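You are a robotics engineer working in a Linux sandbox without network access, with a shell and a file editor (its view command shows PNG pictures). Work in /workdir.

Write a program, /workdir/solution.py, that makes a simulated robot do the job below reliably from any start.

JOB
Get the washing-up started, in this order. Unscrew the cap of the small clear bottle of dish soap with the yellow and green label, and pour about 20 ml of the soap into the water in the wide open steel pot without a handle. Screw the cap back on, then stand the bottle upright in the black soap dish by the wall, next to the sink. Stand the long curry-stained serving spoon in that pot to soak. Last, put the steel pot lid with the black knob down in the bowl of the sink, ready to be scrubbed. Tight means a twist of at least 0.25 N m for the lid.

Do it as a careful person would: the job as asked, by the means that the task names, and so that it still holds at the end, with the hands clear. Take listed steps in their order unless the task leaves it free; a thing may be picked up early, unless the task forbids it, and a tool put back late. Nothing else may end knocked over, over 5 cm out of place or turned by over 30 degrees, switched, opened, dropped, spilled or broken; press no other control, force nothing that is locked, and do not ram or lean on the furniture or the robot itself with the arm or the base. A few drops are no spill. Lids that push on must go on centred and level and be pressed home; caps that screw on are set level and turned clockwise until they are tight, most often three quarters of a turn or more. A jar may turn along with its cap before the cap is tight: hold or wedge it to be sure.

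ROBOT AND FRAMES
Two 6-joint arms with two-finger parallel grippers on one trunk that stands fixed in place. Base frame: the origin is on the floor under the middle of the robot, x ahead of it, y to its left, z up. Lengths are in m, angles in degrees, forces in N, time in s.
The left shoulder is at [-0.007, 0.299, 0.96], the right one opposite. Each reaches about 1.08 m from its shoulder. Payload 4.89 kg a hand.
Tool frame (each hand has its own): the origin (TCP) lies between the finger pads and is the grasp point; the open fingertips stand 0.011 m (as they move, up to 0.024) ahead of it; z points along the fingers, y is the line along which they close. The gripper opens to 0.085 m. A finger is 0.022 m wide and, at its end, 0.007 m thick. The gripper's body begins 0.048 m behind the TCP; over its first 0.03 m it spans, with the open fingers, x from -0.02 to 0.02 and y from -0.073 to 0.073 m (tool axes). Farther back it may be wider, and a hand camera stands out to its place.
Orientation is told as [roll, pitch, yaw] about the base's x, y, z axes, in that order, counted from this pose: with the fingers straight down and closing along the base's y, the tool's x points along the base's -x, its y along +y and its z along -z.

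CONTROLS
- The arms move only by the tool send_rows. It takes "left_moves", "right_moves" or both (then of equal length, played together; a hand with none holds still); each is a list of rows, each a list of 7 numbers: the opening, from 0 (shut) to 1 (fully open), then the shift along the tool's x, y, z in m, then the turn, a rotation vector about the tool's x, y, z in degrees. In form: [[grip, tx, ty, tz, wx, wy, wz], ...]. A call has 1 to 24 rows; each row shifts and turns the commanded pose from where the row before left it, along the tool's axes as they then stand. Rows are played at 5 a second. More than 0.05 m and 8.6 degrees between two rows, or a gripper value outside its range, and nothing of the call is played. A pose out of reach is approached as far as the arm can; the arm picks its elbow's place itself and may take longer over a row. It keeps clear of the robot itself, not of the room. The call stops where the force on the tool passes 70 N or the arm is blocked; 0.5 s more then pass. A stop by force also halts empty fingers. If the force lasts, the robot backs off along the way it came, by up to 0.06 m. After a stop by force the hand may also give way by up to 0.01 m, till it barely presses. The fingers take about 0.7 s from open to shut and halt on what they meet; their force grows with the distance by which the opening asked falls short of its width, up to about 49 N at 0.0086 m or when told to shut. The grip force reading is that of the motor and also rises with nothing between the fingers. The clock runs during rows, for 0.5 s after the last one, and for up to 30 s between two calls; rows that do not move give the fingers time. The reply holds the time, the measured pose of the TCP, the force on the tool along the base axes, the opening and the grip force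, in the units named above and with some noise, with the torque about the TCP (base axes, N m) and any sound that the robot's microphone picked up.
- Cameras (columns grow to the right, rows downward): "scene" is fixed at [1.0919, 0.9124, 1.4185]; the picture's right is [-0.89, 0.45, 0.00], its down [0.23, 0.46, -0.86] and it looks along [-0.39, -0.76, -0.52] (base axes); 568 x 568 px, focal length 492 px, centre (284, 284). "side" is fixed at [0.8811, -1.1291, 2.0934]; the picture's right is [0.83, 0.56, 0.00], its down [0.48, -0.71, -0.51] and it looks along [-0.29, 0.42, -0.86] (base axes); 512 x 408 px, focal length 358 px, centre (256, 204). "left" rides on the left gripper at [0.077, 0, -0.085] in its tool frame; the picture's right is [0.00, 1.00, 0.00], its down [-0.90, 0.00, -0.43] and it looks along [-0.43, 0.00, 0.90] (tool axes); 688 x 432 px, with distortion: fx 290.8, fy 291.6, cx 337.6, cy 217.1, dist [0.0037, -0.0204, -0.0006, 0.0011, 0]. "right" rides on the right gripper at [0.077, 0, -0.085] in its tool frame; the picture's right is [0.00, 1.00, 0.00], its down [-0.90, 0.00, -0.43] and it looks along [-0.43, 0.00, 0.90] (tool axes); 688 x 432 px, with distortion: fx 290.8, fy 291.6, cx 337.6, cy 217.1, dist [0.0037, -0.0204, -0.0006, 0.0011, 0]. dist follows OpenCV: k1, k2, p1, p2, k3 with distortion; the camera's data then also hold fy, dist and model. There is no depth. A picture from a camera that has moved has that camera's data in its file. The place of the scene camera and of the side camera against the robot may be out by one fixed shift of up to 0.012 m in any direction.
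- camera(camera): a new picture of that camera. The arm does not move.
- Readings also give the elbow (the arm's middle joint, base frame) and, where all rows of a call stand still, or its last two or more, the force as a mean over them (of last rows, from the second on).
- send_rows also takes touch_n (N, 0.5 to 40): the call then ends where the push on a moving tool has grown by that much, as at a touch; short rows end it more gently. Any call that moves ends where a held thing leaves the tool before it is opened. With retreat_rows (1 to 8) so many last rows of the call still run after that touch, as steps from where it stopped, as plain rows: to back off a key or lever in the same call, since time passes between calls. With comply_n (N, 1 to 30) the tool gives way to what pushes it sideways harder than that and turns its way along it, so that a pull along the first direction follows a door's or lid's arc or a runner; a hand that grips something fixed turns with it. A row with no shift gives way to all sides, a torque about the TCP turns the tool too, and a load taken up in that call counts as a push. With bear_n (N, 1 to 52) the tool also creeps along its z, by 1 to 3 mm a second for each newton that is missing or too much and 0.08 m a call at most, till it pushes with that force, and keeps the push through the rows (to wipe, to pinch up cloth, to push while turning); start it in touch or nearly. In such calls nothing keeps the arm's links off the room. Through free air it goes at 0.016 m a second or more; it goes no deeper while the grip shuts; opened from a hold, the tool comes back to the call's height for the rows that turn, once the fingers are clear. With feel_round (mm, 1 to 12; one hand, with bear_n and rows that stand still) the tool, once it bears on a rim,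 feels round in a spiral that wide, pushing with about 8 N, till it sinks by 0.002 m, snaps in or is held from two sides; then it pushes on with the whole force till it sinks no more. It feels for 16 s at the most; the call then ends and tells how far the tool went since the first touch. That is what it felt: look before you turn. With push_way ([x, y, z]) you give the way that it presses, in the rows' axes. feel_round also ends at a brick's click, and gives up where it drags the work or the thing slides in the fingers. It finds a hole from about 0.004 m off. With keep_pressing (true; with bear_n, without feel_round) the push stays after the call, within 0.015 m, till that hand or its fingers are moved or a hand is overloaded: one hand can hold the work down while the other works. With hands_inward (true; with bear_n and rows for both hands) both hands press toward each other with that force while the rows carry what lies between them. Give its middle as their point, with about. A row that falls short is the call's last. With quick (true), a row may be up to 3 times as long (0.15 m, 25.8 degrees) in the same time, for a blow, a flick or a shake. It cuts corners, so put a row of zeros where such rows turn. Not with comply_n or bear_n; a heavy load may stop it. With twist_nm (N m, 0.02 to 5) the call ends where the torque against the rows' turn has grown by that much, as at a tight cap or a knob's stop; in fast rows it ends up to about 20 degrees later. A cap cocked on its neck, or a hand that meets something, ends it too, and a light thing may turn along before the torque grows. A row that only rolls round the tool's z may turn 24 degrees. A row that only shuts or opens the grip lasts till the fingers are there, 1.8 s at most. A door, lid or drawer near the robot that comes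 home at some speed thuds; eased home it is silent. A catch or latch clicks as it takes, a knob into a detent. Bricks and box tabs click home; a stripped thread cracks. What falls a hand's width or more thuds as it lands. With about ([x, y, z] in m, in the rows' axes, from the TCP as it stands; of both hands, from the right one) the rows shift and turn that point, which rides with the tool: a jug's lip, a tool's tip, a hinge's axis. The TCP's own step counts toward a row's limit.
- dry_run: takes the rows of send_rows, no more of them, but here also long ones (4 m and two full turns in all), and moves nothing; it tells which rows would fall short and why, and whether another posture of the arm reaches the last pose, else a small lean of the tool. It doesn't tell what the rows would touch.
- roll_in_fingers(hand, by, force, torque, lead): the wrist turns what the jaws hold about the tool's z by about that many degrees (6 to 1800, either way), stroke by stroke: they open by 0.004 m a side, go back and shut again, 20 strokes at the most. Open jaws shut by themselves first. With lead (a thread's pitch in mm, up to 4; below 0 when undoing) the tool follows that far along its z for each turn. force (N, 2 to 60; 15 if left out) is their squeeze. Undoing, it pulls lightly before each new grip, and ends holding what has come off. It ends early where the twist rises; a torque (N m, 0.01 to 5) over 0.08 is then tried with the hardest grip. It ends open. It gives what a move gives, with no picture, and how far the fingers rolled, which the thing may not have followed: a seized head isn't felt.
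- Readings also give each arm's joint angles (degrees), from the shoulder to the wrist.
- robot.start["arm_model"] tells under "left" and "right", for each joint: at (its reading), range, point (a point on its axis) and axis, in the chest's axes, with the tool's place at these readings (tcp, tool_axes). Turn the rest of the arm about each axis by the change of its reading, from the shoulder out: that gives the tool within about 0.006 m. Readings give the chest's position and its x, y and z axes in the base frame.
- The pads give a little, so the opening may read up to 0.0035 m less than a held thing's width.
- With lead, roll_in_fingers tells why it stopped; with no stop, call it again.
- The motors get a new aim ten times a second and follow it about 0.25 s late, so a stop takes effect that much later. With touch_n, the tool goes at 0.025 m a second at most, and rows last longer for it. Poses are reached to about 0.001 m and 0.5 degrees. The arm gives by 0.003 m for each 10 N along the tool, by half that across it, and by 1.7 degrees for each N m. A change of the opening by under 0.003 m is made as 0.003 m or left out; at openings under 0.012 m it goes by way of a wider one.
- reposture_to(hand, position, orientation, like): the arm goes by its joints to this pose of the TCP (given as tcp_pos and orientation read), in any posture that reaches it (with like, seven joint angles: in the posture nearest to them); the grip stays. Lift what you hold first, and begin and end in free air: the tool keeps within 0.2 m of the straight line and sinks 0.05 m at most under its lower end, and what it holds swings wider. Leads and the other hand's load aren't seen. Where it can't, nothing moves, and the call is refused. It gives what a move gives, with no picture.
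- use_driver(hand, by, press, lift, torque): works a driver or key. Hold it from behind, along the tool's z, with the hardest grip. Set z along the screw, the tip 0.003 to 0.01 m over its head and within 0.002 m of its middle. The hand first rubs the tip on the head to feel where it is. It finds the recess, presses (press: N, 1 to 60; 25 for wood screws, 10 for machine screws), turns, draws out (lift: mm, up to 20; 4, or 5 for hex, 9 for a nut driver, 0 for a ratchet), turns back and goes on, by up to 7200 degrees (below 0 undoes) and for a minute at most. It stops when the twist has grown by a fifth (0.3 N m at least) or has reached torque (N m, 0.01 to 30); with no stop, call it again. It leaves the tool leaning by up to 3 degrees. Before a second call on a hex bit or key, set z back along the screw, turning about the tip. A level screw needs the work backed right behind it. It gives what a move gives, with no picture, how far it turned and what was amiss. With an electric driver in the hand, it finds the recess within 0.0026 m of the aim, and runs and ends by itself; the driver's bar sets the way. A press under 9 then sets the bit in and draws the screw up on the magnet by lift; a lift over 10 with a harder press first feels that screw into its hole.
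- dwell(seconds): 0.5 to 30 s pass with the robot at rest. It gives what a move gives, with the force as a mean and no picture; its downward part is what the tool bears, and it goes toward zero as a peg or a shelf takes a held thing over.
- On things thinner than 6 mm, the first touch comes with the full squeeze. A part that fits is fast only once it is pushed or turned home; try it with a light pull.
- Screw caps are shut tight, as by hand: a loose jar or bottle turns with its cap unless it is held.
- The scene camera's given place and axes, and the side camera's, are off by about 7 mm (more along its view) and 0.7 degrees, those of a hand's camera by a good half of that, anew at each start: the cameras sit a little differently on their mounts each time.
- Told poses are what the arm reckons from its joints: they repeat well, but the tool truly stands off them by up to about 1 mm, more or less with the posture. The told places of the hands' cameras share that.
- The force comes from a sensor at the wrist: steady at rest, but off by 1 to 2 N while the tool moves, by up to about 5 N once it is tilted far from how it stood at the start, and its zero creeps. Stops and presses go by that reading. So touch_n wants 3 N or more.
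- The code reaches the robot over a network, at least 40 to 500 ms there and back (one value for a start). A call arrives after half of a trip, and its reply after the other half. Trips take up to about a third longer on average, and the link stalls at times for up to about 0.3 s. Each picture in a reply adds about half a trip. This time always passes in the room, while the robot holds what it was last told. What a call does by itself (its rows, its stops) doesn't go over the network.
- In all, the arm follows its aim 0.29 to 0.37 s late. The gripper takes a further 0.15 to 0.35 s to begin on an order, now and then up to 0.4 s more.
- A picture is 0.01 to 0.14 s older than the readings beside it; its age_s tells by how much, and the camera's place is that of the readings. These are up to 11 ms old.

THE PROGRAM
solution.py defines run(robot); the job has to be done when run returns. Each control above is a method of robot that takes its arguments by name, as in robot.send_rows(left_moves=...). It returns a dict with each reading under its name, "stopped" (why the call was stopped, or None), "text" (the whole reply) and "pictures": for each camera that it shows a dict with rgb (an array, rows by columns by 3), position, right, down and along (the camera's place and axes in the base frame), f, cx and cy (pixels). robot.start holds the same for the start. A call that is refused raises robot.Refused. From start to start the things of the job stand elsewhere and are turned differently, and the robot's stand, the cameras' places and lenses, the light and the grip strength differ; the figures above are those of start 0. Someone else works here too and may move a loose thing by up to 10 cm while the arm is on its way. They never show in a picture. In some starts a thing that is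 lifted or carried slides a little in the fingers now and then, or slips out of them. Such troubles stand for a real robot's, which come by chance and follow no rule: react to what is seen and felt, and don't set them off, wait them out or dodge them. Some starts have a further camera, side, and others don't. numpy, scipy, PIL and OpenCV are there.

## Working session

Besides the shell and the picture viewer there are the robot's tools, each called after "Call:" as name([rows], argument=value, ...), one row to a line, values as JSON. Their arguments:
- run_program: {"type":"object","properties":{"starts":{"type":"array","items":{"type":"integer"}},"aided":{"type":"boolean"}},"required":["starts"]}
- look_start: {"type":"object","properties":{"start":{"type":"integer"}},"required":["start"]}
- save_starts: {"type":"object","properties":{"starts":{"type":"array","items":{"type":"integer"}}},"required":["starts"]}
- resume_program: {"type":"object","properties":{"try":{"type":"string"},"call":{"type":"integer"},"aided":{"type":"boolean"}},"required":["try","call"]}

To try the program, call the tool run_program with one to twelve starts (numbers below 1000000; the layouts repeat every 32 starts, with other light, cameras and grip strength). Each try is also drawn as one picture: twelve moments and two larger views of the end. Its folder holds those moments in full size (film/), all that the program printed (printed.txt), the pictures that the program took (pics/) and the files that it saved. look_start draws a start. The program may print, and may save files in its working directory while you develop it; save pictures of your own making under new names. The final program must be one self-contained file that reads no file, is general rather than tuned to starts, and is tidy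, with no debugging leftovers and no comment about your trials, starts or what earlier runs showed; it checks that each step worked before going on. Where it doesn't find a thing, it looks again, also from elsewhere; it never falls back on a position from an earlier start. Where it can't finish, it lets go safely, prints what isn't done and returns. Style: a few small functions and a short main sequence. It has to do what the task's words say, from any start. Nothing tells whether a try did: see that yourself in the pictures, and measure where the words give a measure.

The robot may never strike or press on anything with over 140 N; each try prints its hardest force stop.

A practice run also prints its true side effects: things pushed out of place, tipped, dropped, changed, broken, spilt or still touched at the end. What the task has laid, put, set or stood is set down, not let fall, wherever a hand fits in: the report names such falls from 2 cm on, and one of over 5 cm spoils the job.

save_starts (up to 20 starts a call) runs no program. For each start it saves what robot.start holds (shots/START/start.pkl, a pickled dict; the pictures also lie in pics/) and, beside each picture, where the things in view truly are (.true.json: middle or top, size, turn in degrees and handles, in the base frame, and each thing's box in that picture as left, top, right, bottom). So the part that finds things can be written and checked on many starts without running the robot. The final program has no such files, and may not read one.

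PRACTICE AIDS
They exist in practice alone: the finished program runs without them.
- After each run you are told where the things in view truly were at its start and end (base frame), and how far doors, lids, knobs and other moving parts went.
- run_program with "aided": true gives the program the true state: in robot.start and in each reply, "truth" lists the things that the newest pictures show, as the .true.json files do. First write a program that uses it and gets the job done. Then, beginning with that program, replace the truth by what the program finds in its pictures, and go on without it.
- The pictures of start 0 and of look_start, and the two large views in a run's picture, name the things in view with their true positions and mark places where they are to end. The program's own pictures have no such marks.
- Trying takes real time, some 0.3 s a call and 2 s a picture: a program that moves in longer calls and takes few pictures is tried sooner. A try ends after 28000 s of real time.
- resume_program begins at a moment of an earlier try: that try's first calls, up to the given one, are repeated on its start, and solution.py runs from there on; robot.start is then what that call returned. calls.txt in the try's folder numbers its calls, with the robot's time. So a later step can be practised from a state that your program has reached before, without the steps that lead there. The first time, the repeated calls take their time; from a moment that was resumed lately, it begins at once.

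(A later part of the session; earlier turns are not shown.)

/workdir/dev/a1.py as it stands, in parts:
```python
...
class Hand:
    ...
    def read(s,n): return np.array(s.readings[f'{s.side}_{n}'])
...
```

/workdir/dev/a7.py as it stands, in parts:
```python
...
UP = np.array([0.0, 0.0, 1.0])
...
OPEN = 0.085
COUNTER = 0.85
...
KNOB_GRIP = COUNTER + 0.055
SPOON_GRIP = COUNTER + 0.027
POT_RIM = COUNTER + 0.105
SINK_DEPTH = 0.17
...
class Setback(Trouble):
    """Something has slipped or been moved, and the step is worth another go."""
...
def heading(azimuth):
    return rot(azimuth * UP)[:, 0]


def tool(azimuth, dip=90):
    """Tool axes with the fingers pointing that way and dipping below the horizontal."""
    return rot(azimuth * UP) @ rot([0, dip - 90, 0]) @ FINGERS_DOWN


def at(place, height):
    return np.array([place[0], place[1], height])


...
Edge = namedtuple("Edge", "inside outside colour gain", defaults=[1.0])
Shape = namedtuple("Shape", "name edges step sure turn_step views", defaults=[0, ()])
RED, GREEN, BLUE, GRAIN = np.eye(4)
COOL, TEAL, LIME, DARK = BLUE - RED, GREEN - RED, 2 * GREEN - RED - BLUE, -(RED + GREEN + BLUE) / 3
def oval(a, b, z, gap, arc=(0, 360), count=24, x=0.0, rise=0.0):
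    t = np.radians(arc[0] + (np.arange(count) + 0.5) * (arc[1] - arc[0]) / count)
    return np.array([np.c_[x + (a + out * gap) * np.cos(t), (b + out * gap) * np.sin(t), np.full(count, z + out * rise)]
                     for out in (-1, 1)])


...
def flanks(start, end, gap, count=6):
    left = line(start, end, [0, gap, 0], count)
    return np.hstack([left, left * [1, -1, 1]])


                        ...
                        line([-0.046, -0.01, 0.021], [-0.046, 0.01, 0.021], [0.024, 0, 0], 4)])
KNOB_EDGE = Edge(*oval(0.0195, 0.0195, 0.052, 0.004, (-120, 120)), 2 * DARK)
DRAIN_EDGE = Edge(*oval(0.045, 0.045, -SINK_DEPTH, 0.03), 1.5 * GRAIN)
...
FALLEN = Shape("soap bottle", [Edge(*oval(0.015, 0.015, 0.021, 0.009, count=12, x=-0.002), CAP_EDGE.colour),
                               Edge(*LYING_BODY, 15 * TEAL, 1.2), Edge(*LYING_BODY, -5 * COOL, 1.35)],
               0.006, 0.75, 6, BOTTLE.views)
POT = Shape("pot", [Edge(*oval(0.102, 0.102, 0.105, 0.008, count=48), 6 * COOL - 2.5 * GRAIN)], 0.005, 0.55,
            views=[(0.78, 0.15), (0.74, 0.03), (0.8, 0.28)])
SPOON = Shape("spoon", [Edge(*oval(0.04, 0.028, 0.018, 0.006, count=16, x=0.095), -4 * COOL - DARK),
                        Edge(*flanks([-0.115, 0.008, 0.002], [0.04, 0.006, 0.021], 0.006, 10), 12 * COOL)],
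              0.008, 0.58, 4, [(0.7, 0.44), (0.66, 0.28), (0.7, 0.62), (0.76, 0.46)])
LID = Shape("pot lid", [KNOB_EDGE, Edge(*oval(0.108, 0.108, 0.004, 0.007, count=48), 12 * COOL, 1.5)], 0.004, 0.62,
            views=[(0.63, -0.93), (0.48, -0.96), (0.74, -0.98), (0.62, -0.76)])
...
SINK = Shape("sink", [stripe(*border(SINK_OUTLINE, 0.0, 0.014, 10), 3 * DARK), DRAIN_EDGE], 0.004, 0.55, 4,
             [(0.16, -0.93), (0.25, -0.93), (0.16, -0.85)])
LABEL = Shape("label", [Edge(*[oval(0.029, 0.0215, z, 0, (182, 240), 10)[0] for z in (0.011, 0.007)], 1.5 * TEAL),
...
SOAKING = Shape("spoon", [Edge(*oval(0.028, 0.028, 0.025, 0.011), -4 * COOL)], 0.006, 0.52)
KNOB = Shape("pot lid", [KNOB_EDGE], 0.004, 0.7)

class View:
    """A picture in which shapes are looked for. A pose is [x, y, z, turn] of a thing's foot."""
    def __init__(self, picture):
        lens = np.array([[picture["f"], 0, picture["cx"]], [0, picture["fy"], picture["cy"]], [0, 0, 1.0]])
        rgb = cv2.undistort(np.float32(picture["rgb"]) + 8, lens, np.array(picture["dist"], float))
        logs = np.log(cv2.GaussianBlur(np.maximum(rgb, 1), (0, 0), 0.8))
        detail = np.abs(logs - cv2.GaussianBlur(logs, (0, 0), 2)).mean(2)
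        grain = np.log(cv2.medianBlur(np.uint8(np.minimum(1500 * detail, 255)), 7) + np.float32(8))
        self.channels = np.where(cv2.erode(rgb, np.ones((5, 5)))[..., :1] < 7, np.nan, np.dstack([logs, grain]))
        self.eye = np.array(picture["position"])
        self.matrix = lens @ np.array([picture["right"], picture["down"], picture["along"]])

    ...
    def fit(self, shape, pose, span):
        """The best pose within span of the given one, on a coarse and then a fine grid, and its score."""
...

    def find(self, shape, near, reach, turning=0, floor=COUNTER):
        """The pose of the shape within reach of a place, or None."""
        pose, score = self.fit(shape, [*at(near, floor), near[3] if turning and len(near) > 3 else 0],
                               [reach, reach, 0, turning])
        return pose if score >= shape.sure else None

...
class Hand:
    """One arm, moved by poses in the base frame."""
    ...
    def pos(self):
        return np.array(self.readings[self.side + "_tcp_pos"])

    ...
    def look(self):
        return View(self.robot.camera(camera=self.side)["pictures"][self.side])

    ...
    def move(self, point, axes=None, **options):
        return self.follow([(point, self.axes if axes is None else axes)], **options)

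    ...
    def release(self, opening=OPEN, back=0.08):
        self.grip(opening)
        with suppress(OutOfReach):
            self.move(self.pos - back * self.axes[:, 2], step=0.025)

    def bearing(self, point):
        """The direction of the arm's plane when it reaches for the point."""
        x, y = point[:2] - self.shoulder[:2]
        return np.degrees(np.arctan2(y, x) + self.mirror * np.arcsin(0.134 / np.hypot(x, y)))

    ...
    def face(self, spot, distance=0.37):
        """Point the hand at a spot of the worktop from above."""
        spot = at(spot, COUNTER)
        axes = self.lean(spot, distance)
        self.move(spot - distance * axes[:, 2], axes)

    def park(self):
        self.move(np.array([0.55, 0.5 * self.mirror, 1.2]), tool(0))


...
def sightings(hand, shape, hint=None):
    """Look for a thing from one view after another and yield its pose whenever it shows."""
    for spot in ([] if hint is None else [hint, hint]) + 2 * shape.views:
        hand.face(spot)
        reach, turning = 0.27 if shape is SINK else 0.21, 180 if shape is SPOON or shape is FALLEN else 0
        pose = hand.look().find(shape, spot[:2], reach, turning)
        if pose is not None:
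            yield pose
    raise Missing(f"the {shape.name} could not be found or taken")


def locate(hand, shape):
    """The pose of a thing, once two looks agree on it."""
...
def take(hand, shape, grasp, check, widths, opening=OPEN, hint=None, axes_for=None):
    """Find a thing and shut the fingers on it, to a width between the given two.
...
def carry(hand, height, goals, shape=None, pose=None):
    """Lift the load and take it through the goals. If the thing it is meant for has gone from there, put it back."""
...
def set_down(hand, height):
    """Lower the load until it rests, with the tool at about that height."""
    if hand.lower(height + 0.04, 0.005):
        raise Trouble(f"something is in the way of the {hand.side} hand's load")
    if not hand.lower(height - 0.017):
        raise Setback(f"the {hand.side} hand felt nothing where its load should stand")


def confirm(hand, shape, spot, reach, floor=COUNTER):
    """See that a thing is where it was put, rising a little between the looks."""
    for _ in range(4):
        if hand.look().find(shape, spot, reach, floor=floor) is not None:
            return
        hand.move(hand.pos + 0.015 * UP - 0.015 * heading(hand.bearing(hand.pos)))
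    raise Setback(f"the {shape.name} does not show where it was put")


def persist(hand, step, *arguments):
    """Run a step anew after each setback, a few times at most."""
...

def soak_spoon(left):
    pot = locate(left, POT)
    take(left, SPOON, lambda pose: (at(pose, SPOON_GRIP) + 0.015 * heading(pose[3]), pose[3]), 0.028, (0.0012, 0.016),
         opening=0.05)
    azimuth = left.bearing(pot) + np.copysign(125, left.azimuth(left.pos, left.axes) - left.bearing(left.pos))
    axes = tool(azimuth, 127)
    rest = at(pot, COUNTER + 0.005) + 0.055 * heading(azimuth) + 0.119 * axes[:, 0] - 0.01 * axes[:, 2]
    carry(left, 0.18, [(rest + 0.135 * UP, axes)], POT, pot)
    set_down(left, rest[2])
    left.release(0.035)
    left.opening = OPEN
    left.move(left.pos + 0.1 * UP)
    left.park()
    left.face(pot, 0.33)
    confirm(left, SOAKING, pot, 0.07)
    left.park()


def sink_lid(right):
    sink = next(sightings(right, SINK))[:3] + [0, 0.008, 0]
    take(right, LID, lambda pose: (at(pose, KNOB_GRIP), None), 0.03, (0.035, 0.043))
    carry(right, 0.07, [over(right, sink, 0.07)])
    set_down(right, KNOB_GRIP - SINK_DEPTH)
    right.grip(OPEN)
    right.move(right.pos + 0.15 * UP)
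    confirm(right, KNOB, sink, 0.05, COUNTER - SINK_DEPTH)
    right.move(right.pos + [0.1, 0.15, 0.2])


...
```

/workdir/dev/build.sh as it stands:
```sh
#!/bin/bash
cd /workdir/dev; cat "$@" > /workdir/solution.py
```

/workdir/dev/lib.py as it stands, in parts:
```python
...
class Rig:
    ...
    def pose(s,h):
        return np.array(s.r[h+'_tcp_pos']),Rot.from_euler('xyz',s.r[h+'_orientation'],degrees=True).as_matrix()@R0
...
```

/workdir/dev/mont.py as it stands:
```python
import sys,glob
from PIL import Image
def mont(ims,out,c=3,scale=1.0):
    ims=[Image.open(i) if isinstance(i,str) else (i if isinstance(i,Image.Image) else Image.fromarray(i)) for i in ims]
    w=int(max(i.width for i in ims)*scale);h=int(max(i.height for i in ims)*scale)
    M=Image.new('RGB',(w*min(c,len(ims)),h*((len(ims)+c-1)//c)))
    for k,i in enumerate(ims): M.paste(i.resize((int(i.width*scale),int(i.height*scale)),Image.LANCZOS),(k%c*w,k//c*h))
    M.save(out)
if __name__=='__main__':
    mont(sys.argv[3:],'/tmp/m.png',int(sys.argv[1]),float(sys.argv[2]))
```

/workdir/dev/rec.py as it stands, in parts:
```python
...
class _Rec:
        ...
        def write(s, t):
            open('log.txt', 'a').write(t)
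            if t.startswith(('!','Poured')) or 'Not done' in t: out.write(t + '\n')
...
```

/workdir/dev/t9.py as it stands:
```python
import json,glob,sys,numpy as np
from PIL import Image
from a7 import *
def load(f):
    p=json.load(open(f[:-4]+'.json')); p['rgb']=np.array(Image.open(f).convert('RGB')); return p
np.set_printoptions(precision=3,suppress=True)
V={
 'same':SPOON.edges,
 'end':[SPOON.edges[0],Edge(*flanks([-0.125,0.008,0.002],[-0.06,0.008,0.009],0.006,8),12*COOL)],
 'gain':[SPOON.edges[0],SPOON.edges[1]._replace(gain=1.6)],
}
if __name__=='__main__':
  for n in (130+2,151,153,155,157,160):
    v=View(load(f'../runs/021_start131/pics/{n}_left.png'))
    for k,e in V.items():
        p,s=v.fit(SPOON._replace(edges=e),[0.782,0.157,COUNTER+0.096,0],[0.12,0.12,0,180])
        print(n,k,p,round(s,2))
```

```bash
cd /workdir/dev; python3 - <<'E'
s=open('a7.py').read()
def rep(a,b):
    global s
    assert s.count(a)==1,(a,s.count(a))
    s=s.replace(a,b)
rep('SPOON_GRIP = COUNTER + 0.027\n','')
rep('Shape = namedtuple("Shape", "name edges step sure turn_step views", defaults=[0, ()])',
    'Shape = namedtuple("Shape", "name edges step sure turn_step views floor", defaults=[0, (), COUNTER])')
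rep('''SPOON = Shape("spoon", [Edge(*oval(0.04, 0.028, 0.018, 0.006, count=16, x=0.095), -4 * COOL - DARK),
                        Edge(*flanks([-0.115, 0.008, 0.002], [0.04, 0.006, 0.021], 0.006, 10), 12 * COOL)],
              0.008, 0.58, 4, [(0.7, 0.44), (0.66, 0.28), (0.7, 0.62), (0.76, 0.46)])
''','''SPOON = Shape("spoon", [BOWL_EDGE, Edge(*flanks([-0.115, 0.008, 0.002], [0.04, 0.006, 0.021], 0.006, 10), 12 * COOL)],
              0.008, 0.58, 4, [(0.7, 0.44), (0.66, 0.28), (0.7, 0.62), (0.76, 0.46)])
ON_RIM = Shape("spoon", [BOWL_EDGE, Edge(*flanks([-0.11, 0.008, 0.003], [-0.07, 0.008, 0.008], 0.006, 8), 12 * COOL)],
               0.008, 0.62, 4, POT.views, POT_RIM - 0.009)
''')
rep('KNOB_EDGE = Edge(','BOWL_EDGE = Edge(*oval(0.04, 0.028, 0.018, 0.006, count=16, x=0.095), -4 * COOL - DARK)\nKNOB_EDGE = Edge(')
rep('KNOB = Shape("pot lid", [KNOB_EDGE], 0.004, 0.7)','KNOB = Shape("pot lid", [KNOB_EDGE], 0.004, 0.7, floor=COUNTER - SINK_DEPTH)')
rep('def find(self, shape, near, reach, turning=0, floor=COUNTER):','def find(self, shape, near, reach, turning=0):')
rep('[*at(near, floor), near[3]','[*at(near, shape.floor), near[3]')
rep('''        reach, turning = 0.27 if shape is SINK else 0.21, 180 if shape is SPOON or shape is FALLEN else 0
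''','''        reach = 0.27 if shape is SINK else 0.21
        turning = 180 if any(shape is loose for loose in (FALLEN, SPOON, ON_RIM)) else 0
''')
rep('def confirm(hand, shape, spot, reach, floor=COUNTER):','def confirm(hand, shape, spot, reach):')
rep('find(shape, spot, reach, floor=floor)','find(shape, spot, reach)')
rep('confirm(right, KNOB, sink, 0.05, COUNTER - SINK_DEPTH)','confirm(right, KNOB, sink, 0.05)')
old=s[s.index('def soak_spoon('):s.index('def sink_lid(')]
rep(old,'''def take_spoon(left, pot):
    """Grip the spoon by its neck, on the worktop or across the pot's rim. False if it lies on neither."""
    def by_neck(pose):
        return pose[:3] + 0.027 * UP + 0.015 * heading(pose[3]), pose[3]

    for shape, check, hint in ((SPOON, 0.028, None), (ON_RIM, 0.1, pot)):
        with suppress(Missing):
            take(left, shape, by_neck, check, (0.0012, 0.016), 0.05, hint)
            return True
    return False


def lean_spoon(left, pot):
    """Stand the spoon on the pot's bottom, bowl first, its handle against the rim."""
    azimuth = left.bearing(pot) + np.copysign(125, left.azimuth(left.pos, left.axes) - left.bearing(left.pos))
    axes = tool(azimuth, 127)
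    rest = at(pot, COUNTER + 0.005) + 0.055 * heading(azimuth) + 0.119 * axes[:, 0] - 0.01 * axes[:, 2]
    carry(left, POT_RIM + 0.102 - left.pos[2], [(rest + 0.135 * UP, axes)], POT, pot)
    set_down(left, rest[2])
    left.release(0.035)
    left.opening = OPEN
    left.move(left.pos + 0.1 * UP)


def soak_spoon(left):
    pot = locate(left, POT)
    if take_spoon(left, pot):
        lean_spoon(left, pot)
    left.park()
    left.face(pot, 0.33)
    confirm(left, SOAKING, pot, 0.07)
    left.park()


''')
open('a7.py','w').write(s)
E
cat > x10.py <<'E'


def run(robot):
    readings = dict(robot.start)
    left, right = Hand(robot, "left", readings), Hand(robot, "right", readings)
    persist(left, soak_spoon, left)
E
./build.sh a7.py x10.py rec.py; awk 'length>120' a7.py
```

```text
(no output)
```

Call:
resume_program(try="runs/021_start131", call=120)

```text
start 131: the program ran to its end; ended at 453 s after 72 calls; force stops 0; side effects: none; picture: runs/025_start131/film.png
truly, at the start (base frame, m): dish soap bottle middle [0.88, -0.226, 0.93], turned -113.0 degrees; rice pot middle [0.782, 0.157, 0.902], turned -39.0 degrees; black soap dish top [0.605, -1.284, 0.854], turned 180.0 degrees; serving spoon middle [0.751, 0.421, 0.861], turned -170.0 degrees; rice pot top [0.782, 0.157, 0.854], turned -39.0 degrees; pot lid middle [0.694, -0.894, 0.878], turned 38.0 degrees; sink top [0.19, -1.1, 0.68], turned -180.0 degrees
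truly, at the end (base frame, m): dish soap bottle middle [0.545, -1.273, 0.934], turned -81.0 degrees; rice pot middle [0.782, 0.157, 0.902], turned -39.0 degrees; black soap dish top [0.605, -1.284, 0.854], turned 180.0 degrees; serving spoon middle [0.799, 0.095, 0.933], turned 117.0 degrees; rice pot top [0.782, 0.157, 0.854], turned -39.0 degrees; pot lid middle [0.694, -0.894, 0.878], turned 38.0 degrees; lid middle [0.545, -1.273, 1.007], turned 166.0 degrees; left tap handle middle [0.261, -1.281, 1.093], turned to 0.0 degrees (shut 0.0, open 90.0); hand grater middle [0.66, -1.392, 1.32], turned -180.0 degrees; tap spout middle [0.19, -1.282, 1.223], turned to 0.0 degrees (shut 0.0, open -75.0); black soap dish middle [0.598, -1.283, 0.875], turned 180.0 degrees; scrub pad middle [0.639, -1.291, 0.86]; sink wall socket switch middle [0.826, -1.39, 1.16], turned to -7.0 degrees (shut -7.0, open 7.0); right tap handle middle [0.119, -1.281, 1.093], turned to 0.0 degrees (shut 0.0, open 90.0)
truly, parts that move: left tap handle turns from 0 (shut) to 90 (open) degrees: 0 at the start, 0 to 0 on the way, 0 at the end; tap spout turns from 0 (shut) to -75 (open) degrees: 0 at the start, 0 to 0 on the way, 0 at the end; sink wall socket switch turns from -7 (shut) to 7 (open) degrees: -7 at the start, -7 to -7 on the way, -7 at the end; right tap handle turns from 0 (shut) to 90 (open) degrees: 0 at the start, 0 to 0 on the way, 0 at the end; dial turns from 0 (shut) to 355 (open) degrees: 0 at the start, 0 to 0 on the way, 0 at the end; hob front left knob turns from 0 (shut) to 160 (open) degrees: 0 at the start, 0 to 0 on the way, 0 at the end
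```

```bash
cd /workdir; cp dev/final_a6.py solution.py; grep -v '^PIC' runs/025_start131/log.txt | cut -c1-150 | sed 's/stopped in row \([0-9]*\).*changed[^[]*/row \1 /' ; A=runs/025_start131/pics; python3 dev/mont.py 3 0.6 $(ls $A/*left.png | tail -n 6)
```

```text
  fit pot [ 0.7726  0.1571  0.85   -7.6526] 0.91 
  fit pot [ 0.7765  0.1564  0.85   -9.9626] 0.93 
  fit spoon [  0.7971   0.2547   0.85   -68.515 ] 0.42 LOW
  fit spoon [  0.8197   0.0797   0.85   123.62  ] 0.57 LOW
  fit spoon [  0.7801   0.6864   0.85   -99.2977] 0.34 LOW
  fit spoon [  0.9689   0.4408   0.85   -95.5195] 0.49 LOW
  fit spoon [  0.7971   0.2536   0.85   -68.4432] 0.43 LOW
  fit spoon [  0.8199   0.0802   0.85   123.5233] 0.53 LOW
  fit spoon [ 0.8899  0.5637  0.85   15.902 ] 0.32 LOW
  fit spoon [  0.9689   0.4387   0.85   -95.6158] 0.48 LOW
  fit spoon [  0.7844   0.0988   0.946  122.7506] 0.66 
  fit spoon [  0.7669   0.1786   0.946  111.1348] 0.6 LOW
  fit spoon [  0.7855   0.0986   0.946  122.6406] 0.65 
  fit spoon [  0.767    0.1787   0.946  111.1862] 0.6 LOW
  fit spoon [  0.7843   0.0985   0.946  123.5219] 0.68 
  fit spoon [  0.7651   0.1794   0.946  112.158 ] 0.57 LOW
  fit spoon [  0.9002  -0.0979   0.946  -71.493 ] 0.79 
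  fit spoon [  0.9483  -0.0757   0.946  -48.2836] 0.39 LOW
  fit spoon [  0.784    0.1102   0.946  117.4631] 0.66 
  fit spoon [  0.7731   0.1823   0.946  106.8245] 0.51 LOW
  fit spoon [  0.7859   0.0982   0.946  122.6947] 0.67 
  fit spoon [  0.767    0.179    0.946  111.3065] 0.6 LOW
  fit spoon [  0.9001  -0.0985   0.946  -71.4916] 0.77 
  fit spoon [  0.9672  -0.0576   0.946  -64.2241] 0.33 LOW
  fit spoon [  0.7838   0.1103   0.946  117.3311] 0.65 
  fit spoon [  0.7717   0.1823   0.946  107.4256] 0.5 LOW
  fit spoon [  0.7598   0.1573   0.85   -10.8504] 0.79 
```

View /tmp/m.png

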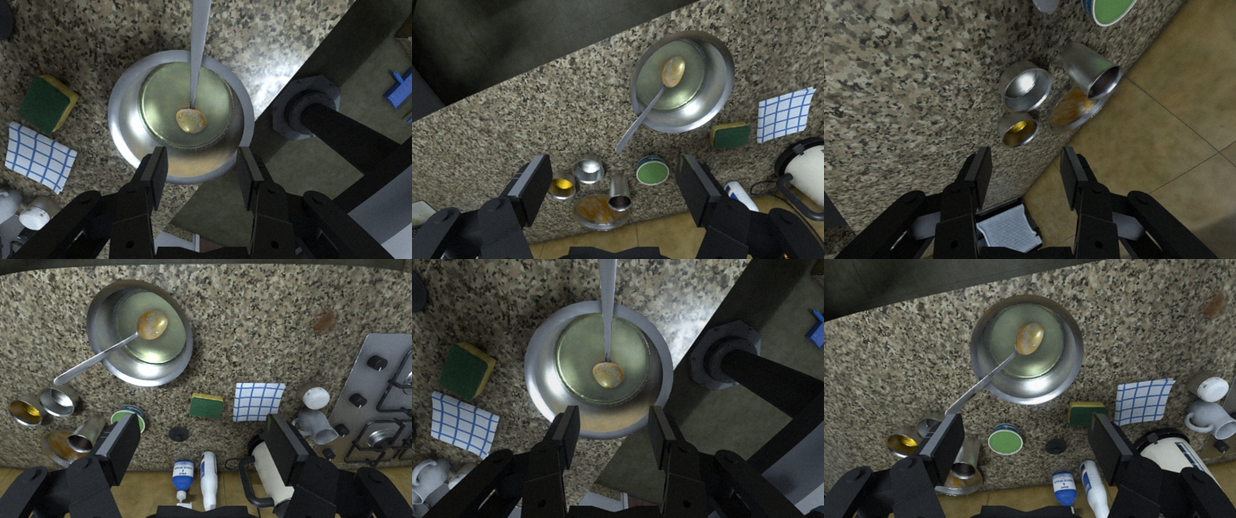

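```bash
cd /workdir/dev; cat > t10.py <<'E'
from t9 import *
from multiprocessing import Pool
def job(d):
    fs=sorted(glob.glob(d+'/pics/*_left.png'))
    out=[]
    pot=None
    for f in fs[1:]:
        p=load(f); 
        if p['position'][2]<1.15 or abs(p['position'][1]-0.15)>0.22 or p['along'][2]>-0.6: continue
        v=View(p); 
        eye=np.array(p['position']); z=(0.43*-np.array(p['down'])*-1+0.9*np.array(p['along']))
        x=-0.9*np.array(p['down'])-0.43*np.array(p['along']); z=-0.43*np.array(p['down'])+0.9*np.array(p['along'])
        tcp=eye-0.077*x+0.085*z; t=(COUNTER-tcp[2])/z[2]; spot=tcp+t*z
        if not (0.29<t<0.34): continue
        pose=v.find(POT,spot,0.04)
        if pose is None: continue
        a=v.fit(SOAKING,[*pose[:3],0],[.07,.07,0,0])[1]; b=v.fit(ON_RIM,[*at(pose,ON_RIM.floor),0],[.07,.07,0,180])[1]
        out.append('%s d%.2f soak %.2f rim %.2f'%(f.split('/')[-1][:3],t,a,b))
    return d.split('/')[-1]+' | '+' | '.join(out)
if __name__=='__main__':
    ds=sorted(sum([glob.glob(f'../runs/{b}_start*') for b in sys.argv[1:]],[]))
    with Pool(6) as P:
        for r in P.map(job,ds): print(r)
E
python3 t10.py 018 019 021 025
```

```text
018_start101 | 004 d0.30 soak 0.27 rim 0.44 | 162 d0.30 soak 0.28 rim 0.36 | 195 d0.33 soak 0.90 rim 0.61
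018_start105 | 004 d0.30 soak 0.11 rim 0.46 | 129 d0.30 soak 0.11 rim 0.38 | 152 d0.33 soak 0.87 rim 0.60
018_start107 | 004 d0.30 soak 0.12 rim 0.42 | 132 d0.30 soak 0.13 rim 0.43 | 155 d0.33 soak 0.86 rim 0.61
018_start108 | 004 d0.30 soak 0.32 rim 0.42 | 136 d0.30 soak 0.34 rim 0.41 | 159 d0.33 soak 0.90 rim 0.61
018_start110 | 004 d0.30 soak 0.34 rim 0.48 | 131 d0.30 soak 0.11 rim 0.39 | 154 d0.33 soak 0.86 rim 0.57
018_start113 | 005 d0.30 soak 0.12 rim 0.34 | 134 d0.30 soak 0.28 rim 0.51 | 157 d0.33 soak 0.89 rim 0.61
018_start115 | 004 d0.30 soak 0.26 rim 0.45 | 129 d0.30 soak 0.26 rim 0.45 | 152 d0.33 soak 0.86 rim 0.60
018_start117 | 005 d0.30 soak 0.15 rim 0.46 | 139 d0.30 soak 0.16 rim 0.41 | 171 d0.33 soak 0.88 rim 0.58
018_start118 | 004 d0.30 soak 0.28 rim 0.38 | 132 d0.30 soak 0.10 rim 0.42 | 155 d0.33 soak 0.89 rim 0.60
018_start120 | 005 d0.30 soak 0.39 rim 0.52 | 137 d0.30 soak 0.09 rim 0.46 | 155 d0.30 soak 0.25 rim 0.40 | 177 d0.33 soak 0.89 rim 0.55
018_start126 | 004 d0.30 soak 0.11 rim 0.43 | 133 d0.30 soak 0.12 rim 0.36 | 156 d0.33 soak 0.86 rim 0.63
018_start127 | 004 d0.30 soak 0.12 rim 0.41 | 135 d0.30 soak 0.10 rim 0.43 | 158 d0.33 soak 0.89 rim 0.63
019_start128 | 005 d0.30 soak 0.12 rim 0.43 | 129 d0.30 soak 0.24 rim 0.44 | 153 d0.33 soak 0.89 rim 0.63
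019_start129 | 005 d0.30 soak 0.12 rim 0.47 | 133 d0.30 soak 0.09 rim 0.46 | 156 d0.33 soak 0.90 rim 0.65
019_start130 | 004 d0.30 soak 0.11 rim 0.39 | 135 d0.30 soak 0.10 rim 0.34 | 157 d0.33 soak 0.90 rim 0.64
019_start131 | 004 d0.30 soak 0.32 rim 0.52 | 133 d0.30 soak 0.33 rim 0.53
019_start132 | 004 d0.30 soak 0.23 rim 0.35 | 163 d0.30 soak 0.12 rim 0.39 | 185 d0.33 soak 0.89 rim 0.62
019_start134 | 004 d0.30 soak 0.37 rim 0.47 | 130 d0.30 soak 0.37 rim 0.45 | 153 d0.33 soak 0.88 rim 0.56
019_start135 | 005 d0.30 soak 0.34 rim 0.40 | 134 d0.30 soak 0.38 rim 0.51 | 172 d0.33 soak 0.83 rim 0.58
019_start136 | 004 d0.30 soak 0.31 rim 0.36 | 135 d0.30 soak 0.33 rim 0.34 | 158 d0.33 soak 0.89 rim 0.59
019_start138 | 004 d0.30 soak 0.29 rim 0.43 | 131 d0.30 soak 0.29 rim 0.43 | 154 d0.33 soak 0.89 rim 0.62
019_start141 | 005 d0.30 soak 0.34 rim 0.45 | 133 d0.30 soak 0.30 rim 0.46 | 156 d0.33 soak 0.87 rim 0.56
019_start143 | 004 d0.30 soak 0.10 rim 0.39 | 132 d0.30 soak 0.11 rim 0.38 | 155 d0.33 soak 0.88 rim 0.59
019_start144 | 004 d0.30 soak 0.12 rim 0.44 | 133 d0.30 soak 0.10 rim 0.34 | 156 d0.33 soak 0.89 rim 0.61
021_start131 | 134 d0.30 soak 0.33 rim 0.50 | 153 d0.30 soak 0.66 rim 0.86
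025_start131 | 155 d0.30 soak 0.82 rim 0.70 | 228 d0.33 soak 0.79 rim 0.65
```

```bash
cd /workdir/dev; python3 - <<'E'
s=open('a7.py').read()
def rep(a,b):
    global s
    assert s.count(a)==1,(a,s.count(a))
    s=s.replace(a,b)
rep('Shape = namedtuple("Shape", "name edges step sure turn_step views floor", defaults=[0, (), COUNTER])',
    'Shape = namedtuple("Shape", "name edges step sure turn_step views floor reach", defaults=[0, [], COUNTER, 0.21])')
rep("0.008, 0.62, 4, POT.views, POT_RIM - 0.009)","0.008, 0.55, 4, floor=POT_RIM - 0.009, reach=0.07)")
rep("[(0.16, -0.93), (0.25, -0.93), (0.16, -0.85)])","[(0.16, -0.93), (0.25, -0.93), (0.16, -0.85)], reach=0.27)")
rep('''        reach = 0.27 if shape is SINK else 0.21
''','')
rep("find(shape, spot[:2], reach, turning)","find(shape, spot[:2], shape.reach, turning)")
old=s[s.index('def take_spoon('):s.index('def sink_lid(')]
rep(old,'''def spoon_place(left, pot):
    """Look into the pot and tell the spoon's shape: standing in it, lying across it, or still on the worktop."""
    left.face(pot, 0.33)
    view = left.look()
    standing, across = (view.fit(shape, [*at(pot, shape.floor), 0], [0.07, 0.07, 0, 180])[1]
                        for shape in (SOAKING, ON_RIM))
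    return SPOON if max(standing, across) < 0.66 else ON_RIM if across > standing else SOAKING


def take_spoon(left, pot, shape):
    def by_neck(pose):
        return pose[:3] + 0.027 * UP + 0.015 * heading(pose[3]), pose[3]

    check, hint = (0.1, pot) if shape is ON_RIM else (0.028, None)
    take(left, shape, by_neck, check, (0.0012, 0.016), 0.05, hint)


def lean_spoon(left, pot):
    """Stand the spoon on the pot's bottom, bowl first, its handle against the rim."""
    azimuth = left.bearing(pot) + np.copysign(125, left.azimuth(left.pos, left.axes) - left.bearing(left.pos))
    axes = tool(azimuth, 127)
    rest = at(pot, COUNTER + 0.005) + 0.055 * heading(azimuth) + 0.119 * axes[:, 0] - 0.01 * axes[:, 2]
    carry(left, POT_RIM + 0.102 - left.pos[2], [(rest + 0.135 * UP, axes)], POT, pot)
    set_down(left, rest[2])
    left.release(0.035)
    left.opening = OPEN
    left.move(left.pos + 0.1 * UP)


def soak_spoon(left):
    pot = locate(left, POT)
    shape = spoon_place(left, pot)
    if shape is not SOAKING:
        take_spoon(left, pot, shape)
        lean_spoon(left, pot)
        left.park()
        if spoon_place(left, pot) is not SOAKING:
            raise Setback("the spoon does not stand in the pot")
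    left.park()


''')
open('a7.py','w').write(s)
E
cat > drop.py <<'E'


# ---- dev harness: lay the spoon across the pot, or drop it near the end of the carry, then run the real step
def run(robot):
    readings = dict(robot.start)
    left, right = Hand(robot, "left", readings), Hand(robot, "right", readings)
    rng = np.random.default_rng(int(robot.start['pictures']['left']['rgb'].astype(int).sum()))
    pot = locate(left, POT)
    take_spoon(left, pot, SPOON)
    sign = np.sign(left.azimuth(left.pos, left.axes) - left.bearing(left.pos))
    start, A = left.pos + 0.18 * UP, left.axes
    left.move(start, step=0.015)
    if rng.random() < 0.5:
        az = left.bearing(pot) + sign * rng.uniform(60, 140)
        p = at(pot, POT_RIM + 0.022) + rng.uniform(-0.02, 0.0) * heading(az) + rng.uniform(-0.02, 0.02) * heading(az + 90)
        left.move(p + 0.08 * UP, tool(az)); left.move(p, step=0.01)
        print('! laid')
    else:
        az = left.bearing(pot) + sign * 125
        axes = tool(az, 127)
        goal = at(pot, COUNTER + 0.005) + 0.055 * heading(az) + 0.119 * axes[:, 0] - 0.01 * axes[:, 2] + 0.135 * UP
        t = rng.uniform(0.65, 1.0)
        a0 = left.azimuth(start, A)
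        left.move(start + t * (goal - start), tool(a0 + t * (az - a0), 90 + 37 * t), step=0.03)
        print('! dropped at %.2f' % t)
    left.release(0.035); left.opening = OPEN
    left.move(left.pos + 0.06 * UP); left.park()
    place = spoon_place
    def logged(*a):
        r = place(*a); print('! ' + ('SOAKING' if r is SOAKING else 'ON_RIM' if r is ON_RIM else 'SPOON')); return r
    globals()['spoon_place'] = logged
    persist(left, soak_spoon, left)
E
./build.sh a7.py drop.py rec.py; awk 'length>120' a7.py; python3 -m pyflakes a7.py 2>/dev/null
```

```text
(no output)
```

Call:
run_program(starts=[3,13,15,18,20,23,25,26], aided=true)

```text
start 3: the program ran to its end; ended at 46 s after 25 calls; force stops 0; side effects: none; picture: runs/026_start3/film.png
truly, at the start (base frame, m): dish soap bottle middle [0.88, -0.226, 0.93], turned -113.0 degrees; rice pot middle [0.782, 0.157, 0.902], turned -39.0 degrees; black soap dish top [0.604, -1.284, 0.854], turned 180.0 degrees; serving spoon middle [0.751, 0.421, 0.861], turned -170.0 degrees; pot lid middle [0.694, -0.894, 0.878], turned 38.0 degrees; sink top [0.19, -1.1, 0.68], turned 180.0 degrees
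truly, at the end (base frame, m): dish soap bottle middle [0.88, -0.226, 0.93], turned -113.0 degrees; rice pot middle [0.782, 0.157, 0.902], turned -39.0 degrees; black soap dish top [0.604, -1.284, 0.854], turned 180.0 degrees; serving spoon middle [0.816, 0.165, 0.923], turned -172.0 degrees; rice pot top [0.782, 0.157, 0.854], turned -39.0 degrees; pot lid middle [0.694, -0.894, 0.878], turned 38.0 degrees; sink top [0.19, -1.1, 0.68], turned 180.0 degrees
truly, parts that move: dial turns from 0 (shut) to 355 (open) degrees: 0 at the start, 0 to 0 on the way, 0 at the end; hob front left knob turns from 0 (shut) to 160 (open) degrees: 0 at the start, 0 to 0 on the way, 0 at the end; kettle switch turns from 0 (shut) to 14 (open) degrees: 0 at the start, 0 to 0 on the way, 0 at the end; hob back left knob turns from 0 (shut) to 160 (open) degrees: 0 at the start, 0 to 0 on the way, 0 at the end; top drawer slides from 0 (shut) to 475 (open) mm: 0 at the start, 0 to 0 on the way, 0 at the end
! dropped at 0.75
! SOAKING

start 13: the program ran to its end; ended at 54 s after 26 calls; force stops 0; side effects: none; picture: runs/026_start13/film.png
truly, at the start (base frame, m): dish soap bottle middle [0.889, -0.242, 0.93], turned 158.0 degrees; rice pot middle [0.796, 0.115, 0.902], turned 167.0 degrees; black soap dish top [0.604, -1.284, 0.854], turned 180.0 degrees; serving spoon middle [0.778, 0.49, 0.861], turned -155.0 degrees; rice pot top [0.796, 0.115, 0.854], turned 167.0 degrees; pot lid middle [0.769, -0.956, 0.878], turned 125.0 degrees; sink top [0.19, -1.1, 0.68], turned 180.0 degrees
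truly, at the end (base frame, m): dish soap bottle middle [0.889, -0.242, 0.93], turned 158.0 degrees; rice pot middle [0.796, 0.115, 0.902], turned 167.0 degrees; black soap dish top [0.604, -1.284, 0.854], turned 180.0 degrees; serving spoon middle [0.797, 0.128, 0.964], turned -135.0 degrees; rice pot top [0.796, 0.115, 0.854], turned 167.0 degrees; pot lid middle [0.769, -0.956, 0.878], turned 125.0 degrees; sink top [0.19, -1.1, 0.68], turned 180.0 degrees
truly, parts that move: dial turns from 0 (shut) to 355 (open) degrees: 0 at the start, 0 to 0 on the way, 0 at the end; hob front left knob turns from 0 (shut) to 160 (open) degrees: 0 at the start, 0 to 0 on the way, 0 at the end; kettle switch turns from 0 (shut) to 14 (open) degrees: 0 at the start, 0 to 0 on the way, 0 at the end; hob back right knob turns from 0 (shut) to 160 (open) degrees: 0 at the start, 0 to 0 on the way, 0 at the end; kettle lid turns from 0 (shut) to 82 (open) degrees: -0 at the start, -0 to -0 on the way, -0 at the end; top drawer slides from 0 (shut) to 475 (open) mm: 0 at the start, 0 to 0 on the way, 0 at the end; right pot cupboard door turns from 0 (shut) to 108 (open) degrees: 0 at the start, 0 to 0 on the way, 0 at the end; second drawer slides from 0 (shut) to 475 (open) mm: 0 at the start, 0 to 0 on the way, 0 at the end
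! laid
! SOAKING

start 15: the program ran to its end; ended at 74 s after 40 calls; force stops 0; side effects: none; picture: runs/026_start15/film.png
truly, at the start (base frame, m): dish soap bottle middle [0.806, -0.278, 0.93], turned 96.0 degrees; rice pot middle [0.722, 0.045, 0.902], turned -134.0 degrees; black soap dish top [0.555, -1.334, 0.854], turned 180.0 degrees; serving spoon middle [0.809, 0.363, 0.861], turned 93.0 degrees; rice pot top [0.722, 0.045, 0.854], turned -134.0 degrees; pot lid middle [0.692, -1.047, 0.878], turned -134.0 degrees; sink top [0.14, -1.15, 0.68], turned -180.0 degrees
truly, at the end (base frame, m): dish soap bottle middle [0.806, -0.278, 0.93], turned 96.0 degrees; rice pot middle [0.722, 0.045, 0.902], turned -135.0 degrees; black soap dish top [0.555, -1.334, 0.854], turned 180.0 degrees; serving spoon middle [0.748, 0.147, 0.947], turned 96.0 degrees; rice pot top [0.722, 0.045, 0.854], turned -135.0 degrees; pot lid middle [0.692, -1.047, 0.878], turned -134.0 degrees; sink top [0.14, -1.15, 0.68], turned -180.0 degrees; dial middle [0.91, 0.545, 0.898], turned to 0.0 degrees (shut 0.0, open 355.0); kitchen timer middle [0.91, 0.545, 0.867], turned -90.0 degrees; milk jug middle [1.0, 0.55, 0.9], turned -90.0 degrees; checked wiping cloth middle [0.955, 0.4, 0.853], its own corners [[1.027, 0.471, 0.851], [1.021, 0.472, 0.853], [1.02, 0.469, 0.854], [1.024, 0.464, 0.856]], 26% lying open; kettle lid middle [1.156, 0.48, 1.065], turned to -0.0 degrees (shut 0.0, open 82.0); hob front left knob middle [0.815, 0.695, 0.87], turned to 0.0 degrees (shut 0.0, open 160.0); kettle switch middle [1.058, 0.428, 0.888], turned to 0.0 degrees (shut 0.0, open 14.0)
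truly, parts that move: dial turns from 0 (shut) to 355 (open) degrees: 0 at the start, 0 to 0 on the way, 0 at the end; hob front left knob turns from 0 (shut) to 160 (open) degrees: 0 at the start, 0 to 0 on the way, 0 at the end; kettle switch turns from 0 (shut) to 14 (open) degrees: 0 at the start, 0 to 0 on the way, 0 at the end; hob back left knob turns from 0 (shut) to 160 (open) degrees: 0 at the start, 0 to 0 on the way, 0 at the end; top drawer slides from 0 (shut) to 475 (open) mm: 0 at the start, 0 to 0 on the way, 0 at the end; kettle lid turns from 0 (shut) to 82 (open) degrees: -0 at the start, -0 to -0 on the way, -0 at the end
! dropped at 0.67
! SPOON
!Missing('the spoon could not be found or taken') in ['persist', 'soak_spoon', 'take_spoon', 'take', 'sightings']

start 18: the program ran to its end; ended at 89 s after 47 calls; force stops 0; side effects: none; picture: runs/026_start18/film.png
truly, at the start (base frame, m): dish soap bottle middle [0.817, 0.055, 0.93], turned -48.0 degrees; rice pot middle [0.712, 0.239, 0.902], turned -161.0 degrees; black soap dish top [0.555, -1.184, 0.854], turned 180.0 degrees; serving spoon middle [0.695, 0.596, 0.861], turned 33.0 degrees; rice pot top [0.712, 0.239, 0.854], turned -161.0 degrees; pot lid middle [0.695, -0.916, 0.878], turned -168.0 degrees; sink top [0.14, -1.0, 0.68], turned -180.0 degrees
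truly, at the end (base frame, m): dish soap bottle middle [0.817, 0.055, 0.93], turned -48.0 degrees; rice pot middle [0.712, 0.239, 0.902], turned -161.0 degrees; black soap dish top [0.555, -1.184, 0.854], turned 180.0 degrees; serving spoon middle [0.743, 0.199, 0.928], turned 121.0 degrees; rice pot top [0.712, 0.239, 0.854], turned -161.0 degrees; pot lid middle [0.695, -0.916, 0.878], turned -168.0 degrees; sink top [0.14, -1.0, 0.68], turned -180.0 degrees
truly, parts that move: dial turns from 0 (shut) to 355 (open) degrees: 0 at the start, 0 to 0 on the way, 0 at the end; hob front left knob turns from 0 (shut) to 160 (open) degrees: 0 at the start, 0 to 0 on the way, 0 at the end; hob back left knob turns from 0 (shut) to 160 (open) degrees: 0 at the start, 0 to 0 on the way, 0 at the end; kettle switch turns from 0 (shut) to 14 (open) degrees: 0 at the start, 0 to 0 on the way, 0 at the end; top drawer slides from 0 (shut) to 475 (open) mm: 0 at the start, 0 to 0 on the way, 0 at the end; right pot cupboard door turns from 0 (shut) to 108 (open) degrees: 0 at the start, 0 to 0 on the way, 0 at the end; second drawer slides from 0 (shut) to 475 (open) mm: 0 at the start, 0 to 0 on the way, 0 at the end
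! laid
! ON_RIM
! SOAKING

start 20: the program ran to its end; ended at 100 s after 48 calls; force stops 0; side effects: none; picture: runs/026_start20/film.png
truly, at the start (base frame, m): dish soap bottle middle [0.656, -0.106, 0.93], turned -23.0 degrees; rice pot middle [0.728, 0.083, 0.902], turned -97.0 degrees; black soap dish top [0.555, -1.334, 0.854], turned 180.0 degrees; serving spoon middle [0.714, 0.465, 0.861], turned -112.0 degrees; rice pot top [0.728, 0.083, 0.854], turned -97.0 degrees; pot lid middle [0.519, -0.931, 0.878], turned -97.0 degrees; lid middle [0.656, -0.106, 1.002], turned -23.0 degrees
truly, at the end (base frame, m): dish soap bottle middle [0.656, -0.106, 0.93], turned -23.0 degrees; rice pot middle [0.728, 0.083, 0.902], turned -97.0 degrees; black soap dish top [0.555, -1.334, 0.854], turned 180.0 degrees; serving spoon middle [0.763, 0.107, 0.925], turned -143.0 degrees; rice pot top [0.728, 0.083, 0.854], turned -97.0 degrees; pot lid middle [0.519, -0.931, 0.878], turned -97.0 degrees
truly, parts that move: dial turns from 0 (shut) to 355 (open) degrees: 0 at the start, 0 to 0 on the way, 0 at the end; hob front left knob turns from 0 (shut) to 160 (open) degrees: 0 at the start, 0 to 0 on the way, 0 at the end; hob back left knob turns from 0 (shut) to 160 (open) degrees: 0 at the start, 0 to 0 on the way, 0 at the end; kettle switch turns from 0 (shut) to 14 (open) degrees: 0 at the start, 0 to 0 on the way, 0 at the end; hob back right knob turns from 0 (shut) to 160 (open) degrees: 0 at the start, 0 to 0 on the way, 0 at the end; top drawer slides from 0 (shut) to 475 (open) mm: 0 at the start, 0 to 0 on the way, 0 at the end; right pot cupboard door turns from 0 (shut) to 108 (open) degrees: 0 at the start, 0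 to 0 on the way, 0 at the end; second drawer slides from 0 (shut) to 475 (open) mm: 0 at the start, 0 to 0 on the way, 0 at the end
! laid
! ON_RIM
! SOAKING

start 23: the program ran to its end; ended at 49 s after 25 calls; force stops 0; side effects: none; picture: runs/026_start23/film.png
truly, at the start (base frame, m): dish soap bottle middle [0.727, -0.135, 0.93], turned -24.0 degrees; rice pot middle [0.719, 0.05, 0.902], turned 87.0 degrees; black soap dish top [0.554, -1.334, 0.854], turned 180.0 degrees; serving spoon middle [0.698, 0.263, 0.861], turned -176.0 degrees; rice pot top [0.719, 0.05, 0.854], turned 87.0 degrees; pot lid middle [0.597, -1.088, 0.878], turned 1.0 degrees; sink top [0.14, -1.15, 0.68], turned 180.0 degrees
truly, at the end (base frame, m): dish soap bottle middle [0.727, -0.135, 0.93], turned -24.0 degrees; rice pot middle [0.719, 0.05, 0.902], turned 87.0 degrees; black soap dish top [0.554, -1.334, 0.854], turned 180.0 degrees; serving spoon middle [0.762, 0.102, 0.934], turned -148.0 degrees; rice pot top [0.719, 0.05, 0.854], turned 87.0 degrees; pot lid middle [0.597, -1.088, 0.878], turned 1.0 degrees; sink top [0.14, -1.15, 0.68], turned 180.0 degrees
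truly, parts that move: dial turns from 0 (shut) to 355 (open) degrees: 0 at the start, 0 to 0 on the way, 0 at the end; hob front left knob turns from 0 (shut) to 160 (open) degrees: 0 at the start, 0 to 0 on the way, 0 at the end; top drawer slides from 0 (shut) to 475 (open) mm: 0 at the start, 0 to 0 on the way, 0 at the end; kettle switch turns from 0 (shut) to 14 (open) degrees: 0 at the start, 0 to 0 on the way, 0 at the end; second drawer slides from 0 (shut) to 475 (open) mm: 0 at the start, 0 to 0 on the way, 0 at the end
! dropped at 0.90
! SOAKING

start 25: the program ran to its end; ended at 50 s after 25 calls; force stops 0; side effects: none; picture: runs/026_start25/film.png
truly, at the start (base frame, m): dish soap bottle middle [0.91, -0.22, 0.93], turned 70.0 degrees; rice pot middle [0.736, 0.095, 0.902], turned 174.0 degrees; black soap dish top [0.605, -1.234, 0.854], turned 180.0 degrees; serving spoon middle [0.843, 0.474, 0.861], turned 108.0 degrees; rice pot top [0.736, 0.095, 0.854], turned 174.0 degrees; pot lid middle [0.622, -0.887, 0.878], turned 64.0 degrees; sink top [0.19, -1.05, 0.68], turned -180.0 degrees
truly, at the end (base frame, m): dish soap bottle middle [0.91, -0.22, 0.93], turned 70.0 degrees; rice pot middle [0.736, 0.095, 0.902], turned 174.0 degrees; black soap dish top [0.605, -1.234, 0.854], turned 180.0 degrees; serving spoon middle [0.782, 0.045, 0.934], turned 134.0 degrees; rice pot top [0.736, 0.095, 0.854], turned 174.0 degrees; pot lid middle [0.622, -0.887, 0.878], turned 64.0 degrees; sink top [0.19, -1.05, 0.68], turned -180.0 degrees
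truly, parts that move: dial turns from 0 (shut) to 355 (open) degrees: 0 at the start, 0 to 0 on the way, 0 at the end; kettle switch turns from 0 (shut) to 14 (open) degrees: 0 at the start, 0 to 0 on the way, 0 at the end; hob front left knob turns from 0 (shut) to 160 (open) degrees: 0 at the start, 0 to 0 on the way, 0 at the end; kettle lid turns from 0 (shut) to 82 (open) degrees: -0 at the start, -0 to -0 on the way, -0 at the end; hob back left knob turns from 0 (shut) to 160 (open) degrees: 0 at the start, 0 to 0 on the way, 0 at the end; top drawer slides from 0 (shut) to 475 (open) mm: 0 at the start, 0 to 0 on the way, 0 at the end
! dropped at 0.91
! SOAKING

start 26: the program ran to its end; ended at 68 s after 35 calls; force stops 0; side effects: none; picture: runs/026_start26/film.png
truly, at the start (base frame, m): dish soap bottle middle [0.832, -0.033, 0.93], turned 100.0 degrees; rice pot middle [0.864, 0.135, 0.902], turned 81.0 degrees; black soap dish top [0.605, -1.234, 0.854], turned 180.0 degrees; serving spoon middle [0.818, 0.504, 0.861], turned 100.0 degrees; pot lid middle [0.563, -0.922, 0.878], turned -19.0 degrees; sink top [0.19, -1.05, 0.68], turned -180.0 degrees
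truly, at the end (base frame, m): dish soap bottle middle [0.832, -0.033, 0.93], turned 100.0 degrees; rice pot middle [0.864, 0.135, 0.902], turned 81.0 degrees; black soap dish top [0.605, -1.234, 0.854], turned 180.0 degrees; serving spoon middle [0.883, 0.082, 0.93], turned 117.0 degrees; rice pot top [0.864, 0.135, 0.854], turned 81.0 degrees; pot lid middle [0.563, -0.922, 0.878], turned -19.0 degrees; sink top [0.19, -1.05, 0.68], turned -180.0 degrees
truly, parts that move: dial turns from 0 (shut) to 355 (open) degrees: 0 at the start, 0 to 0 on the way, 0 at the end; hob front left knob turns from 0 (shut) to 160 (open) degrees: 0 at the start, 0 to 0 on the way, 0 at the end; kettle switch turns from 0 (shut) to 14 (open) degrees: 0 at the start, 0 to 0 on the way, 0 at the end; hob back left knob turns from 0 (shut) to 160 (open) degrees: 0 at the start, 0 to 0 on the way, 0 at the end; kettle lid turns from 0 (shut) to 82 (open) degrees: -0 at the start, -0 to -0 on the way, -0 at the end; right pot cupboard door turns from 0 (shut) to 108 (open) degrees: 0 at the start, 0 to 0 on the way, 0 at the end; top drawer slides from 0 (shut) to 475 (open) mm: 0 at the start, 0 to 0 on the way, 0 at the end
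! dropped at 0.87
! SOAKING
```

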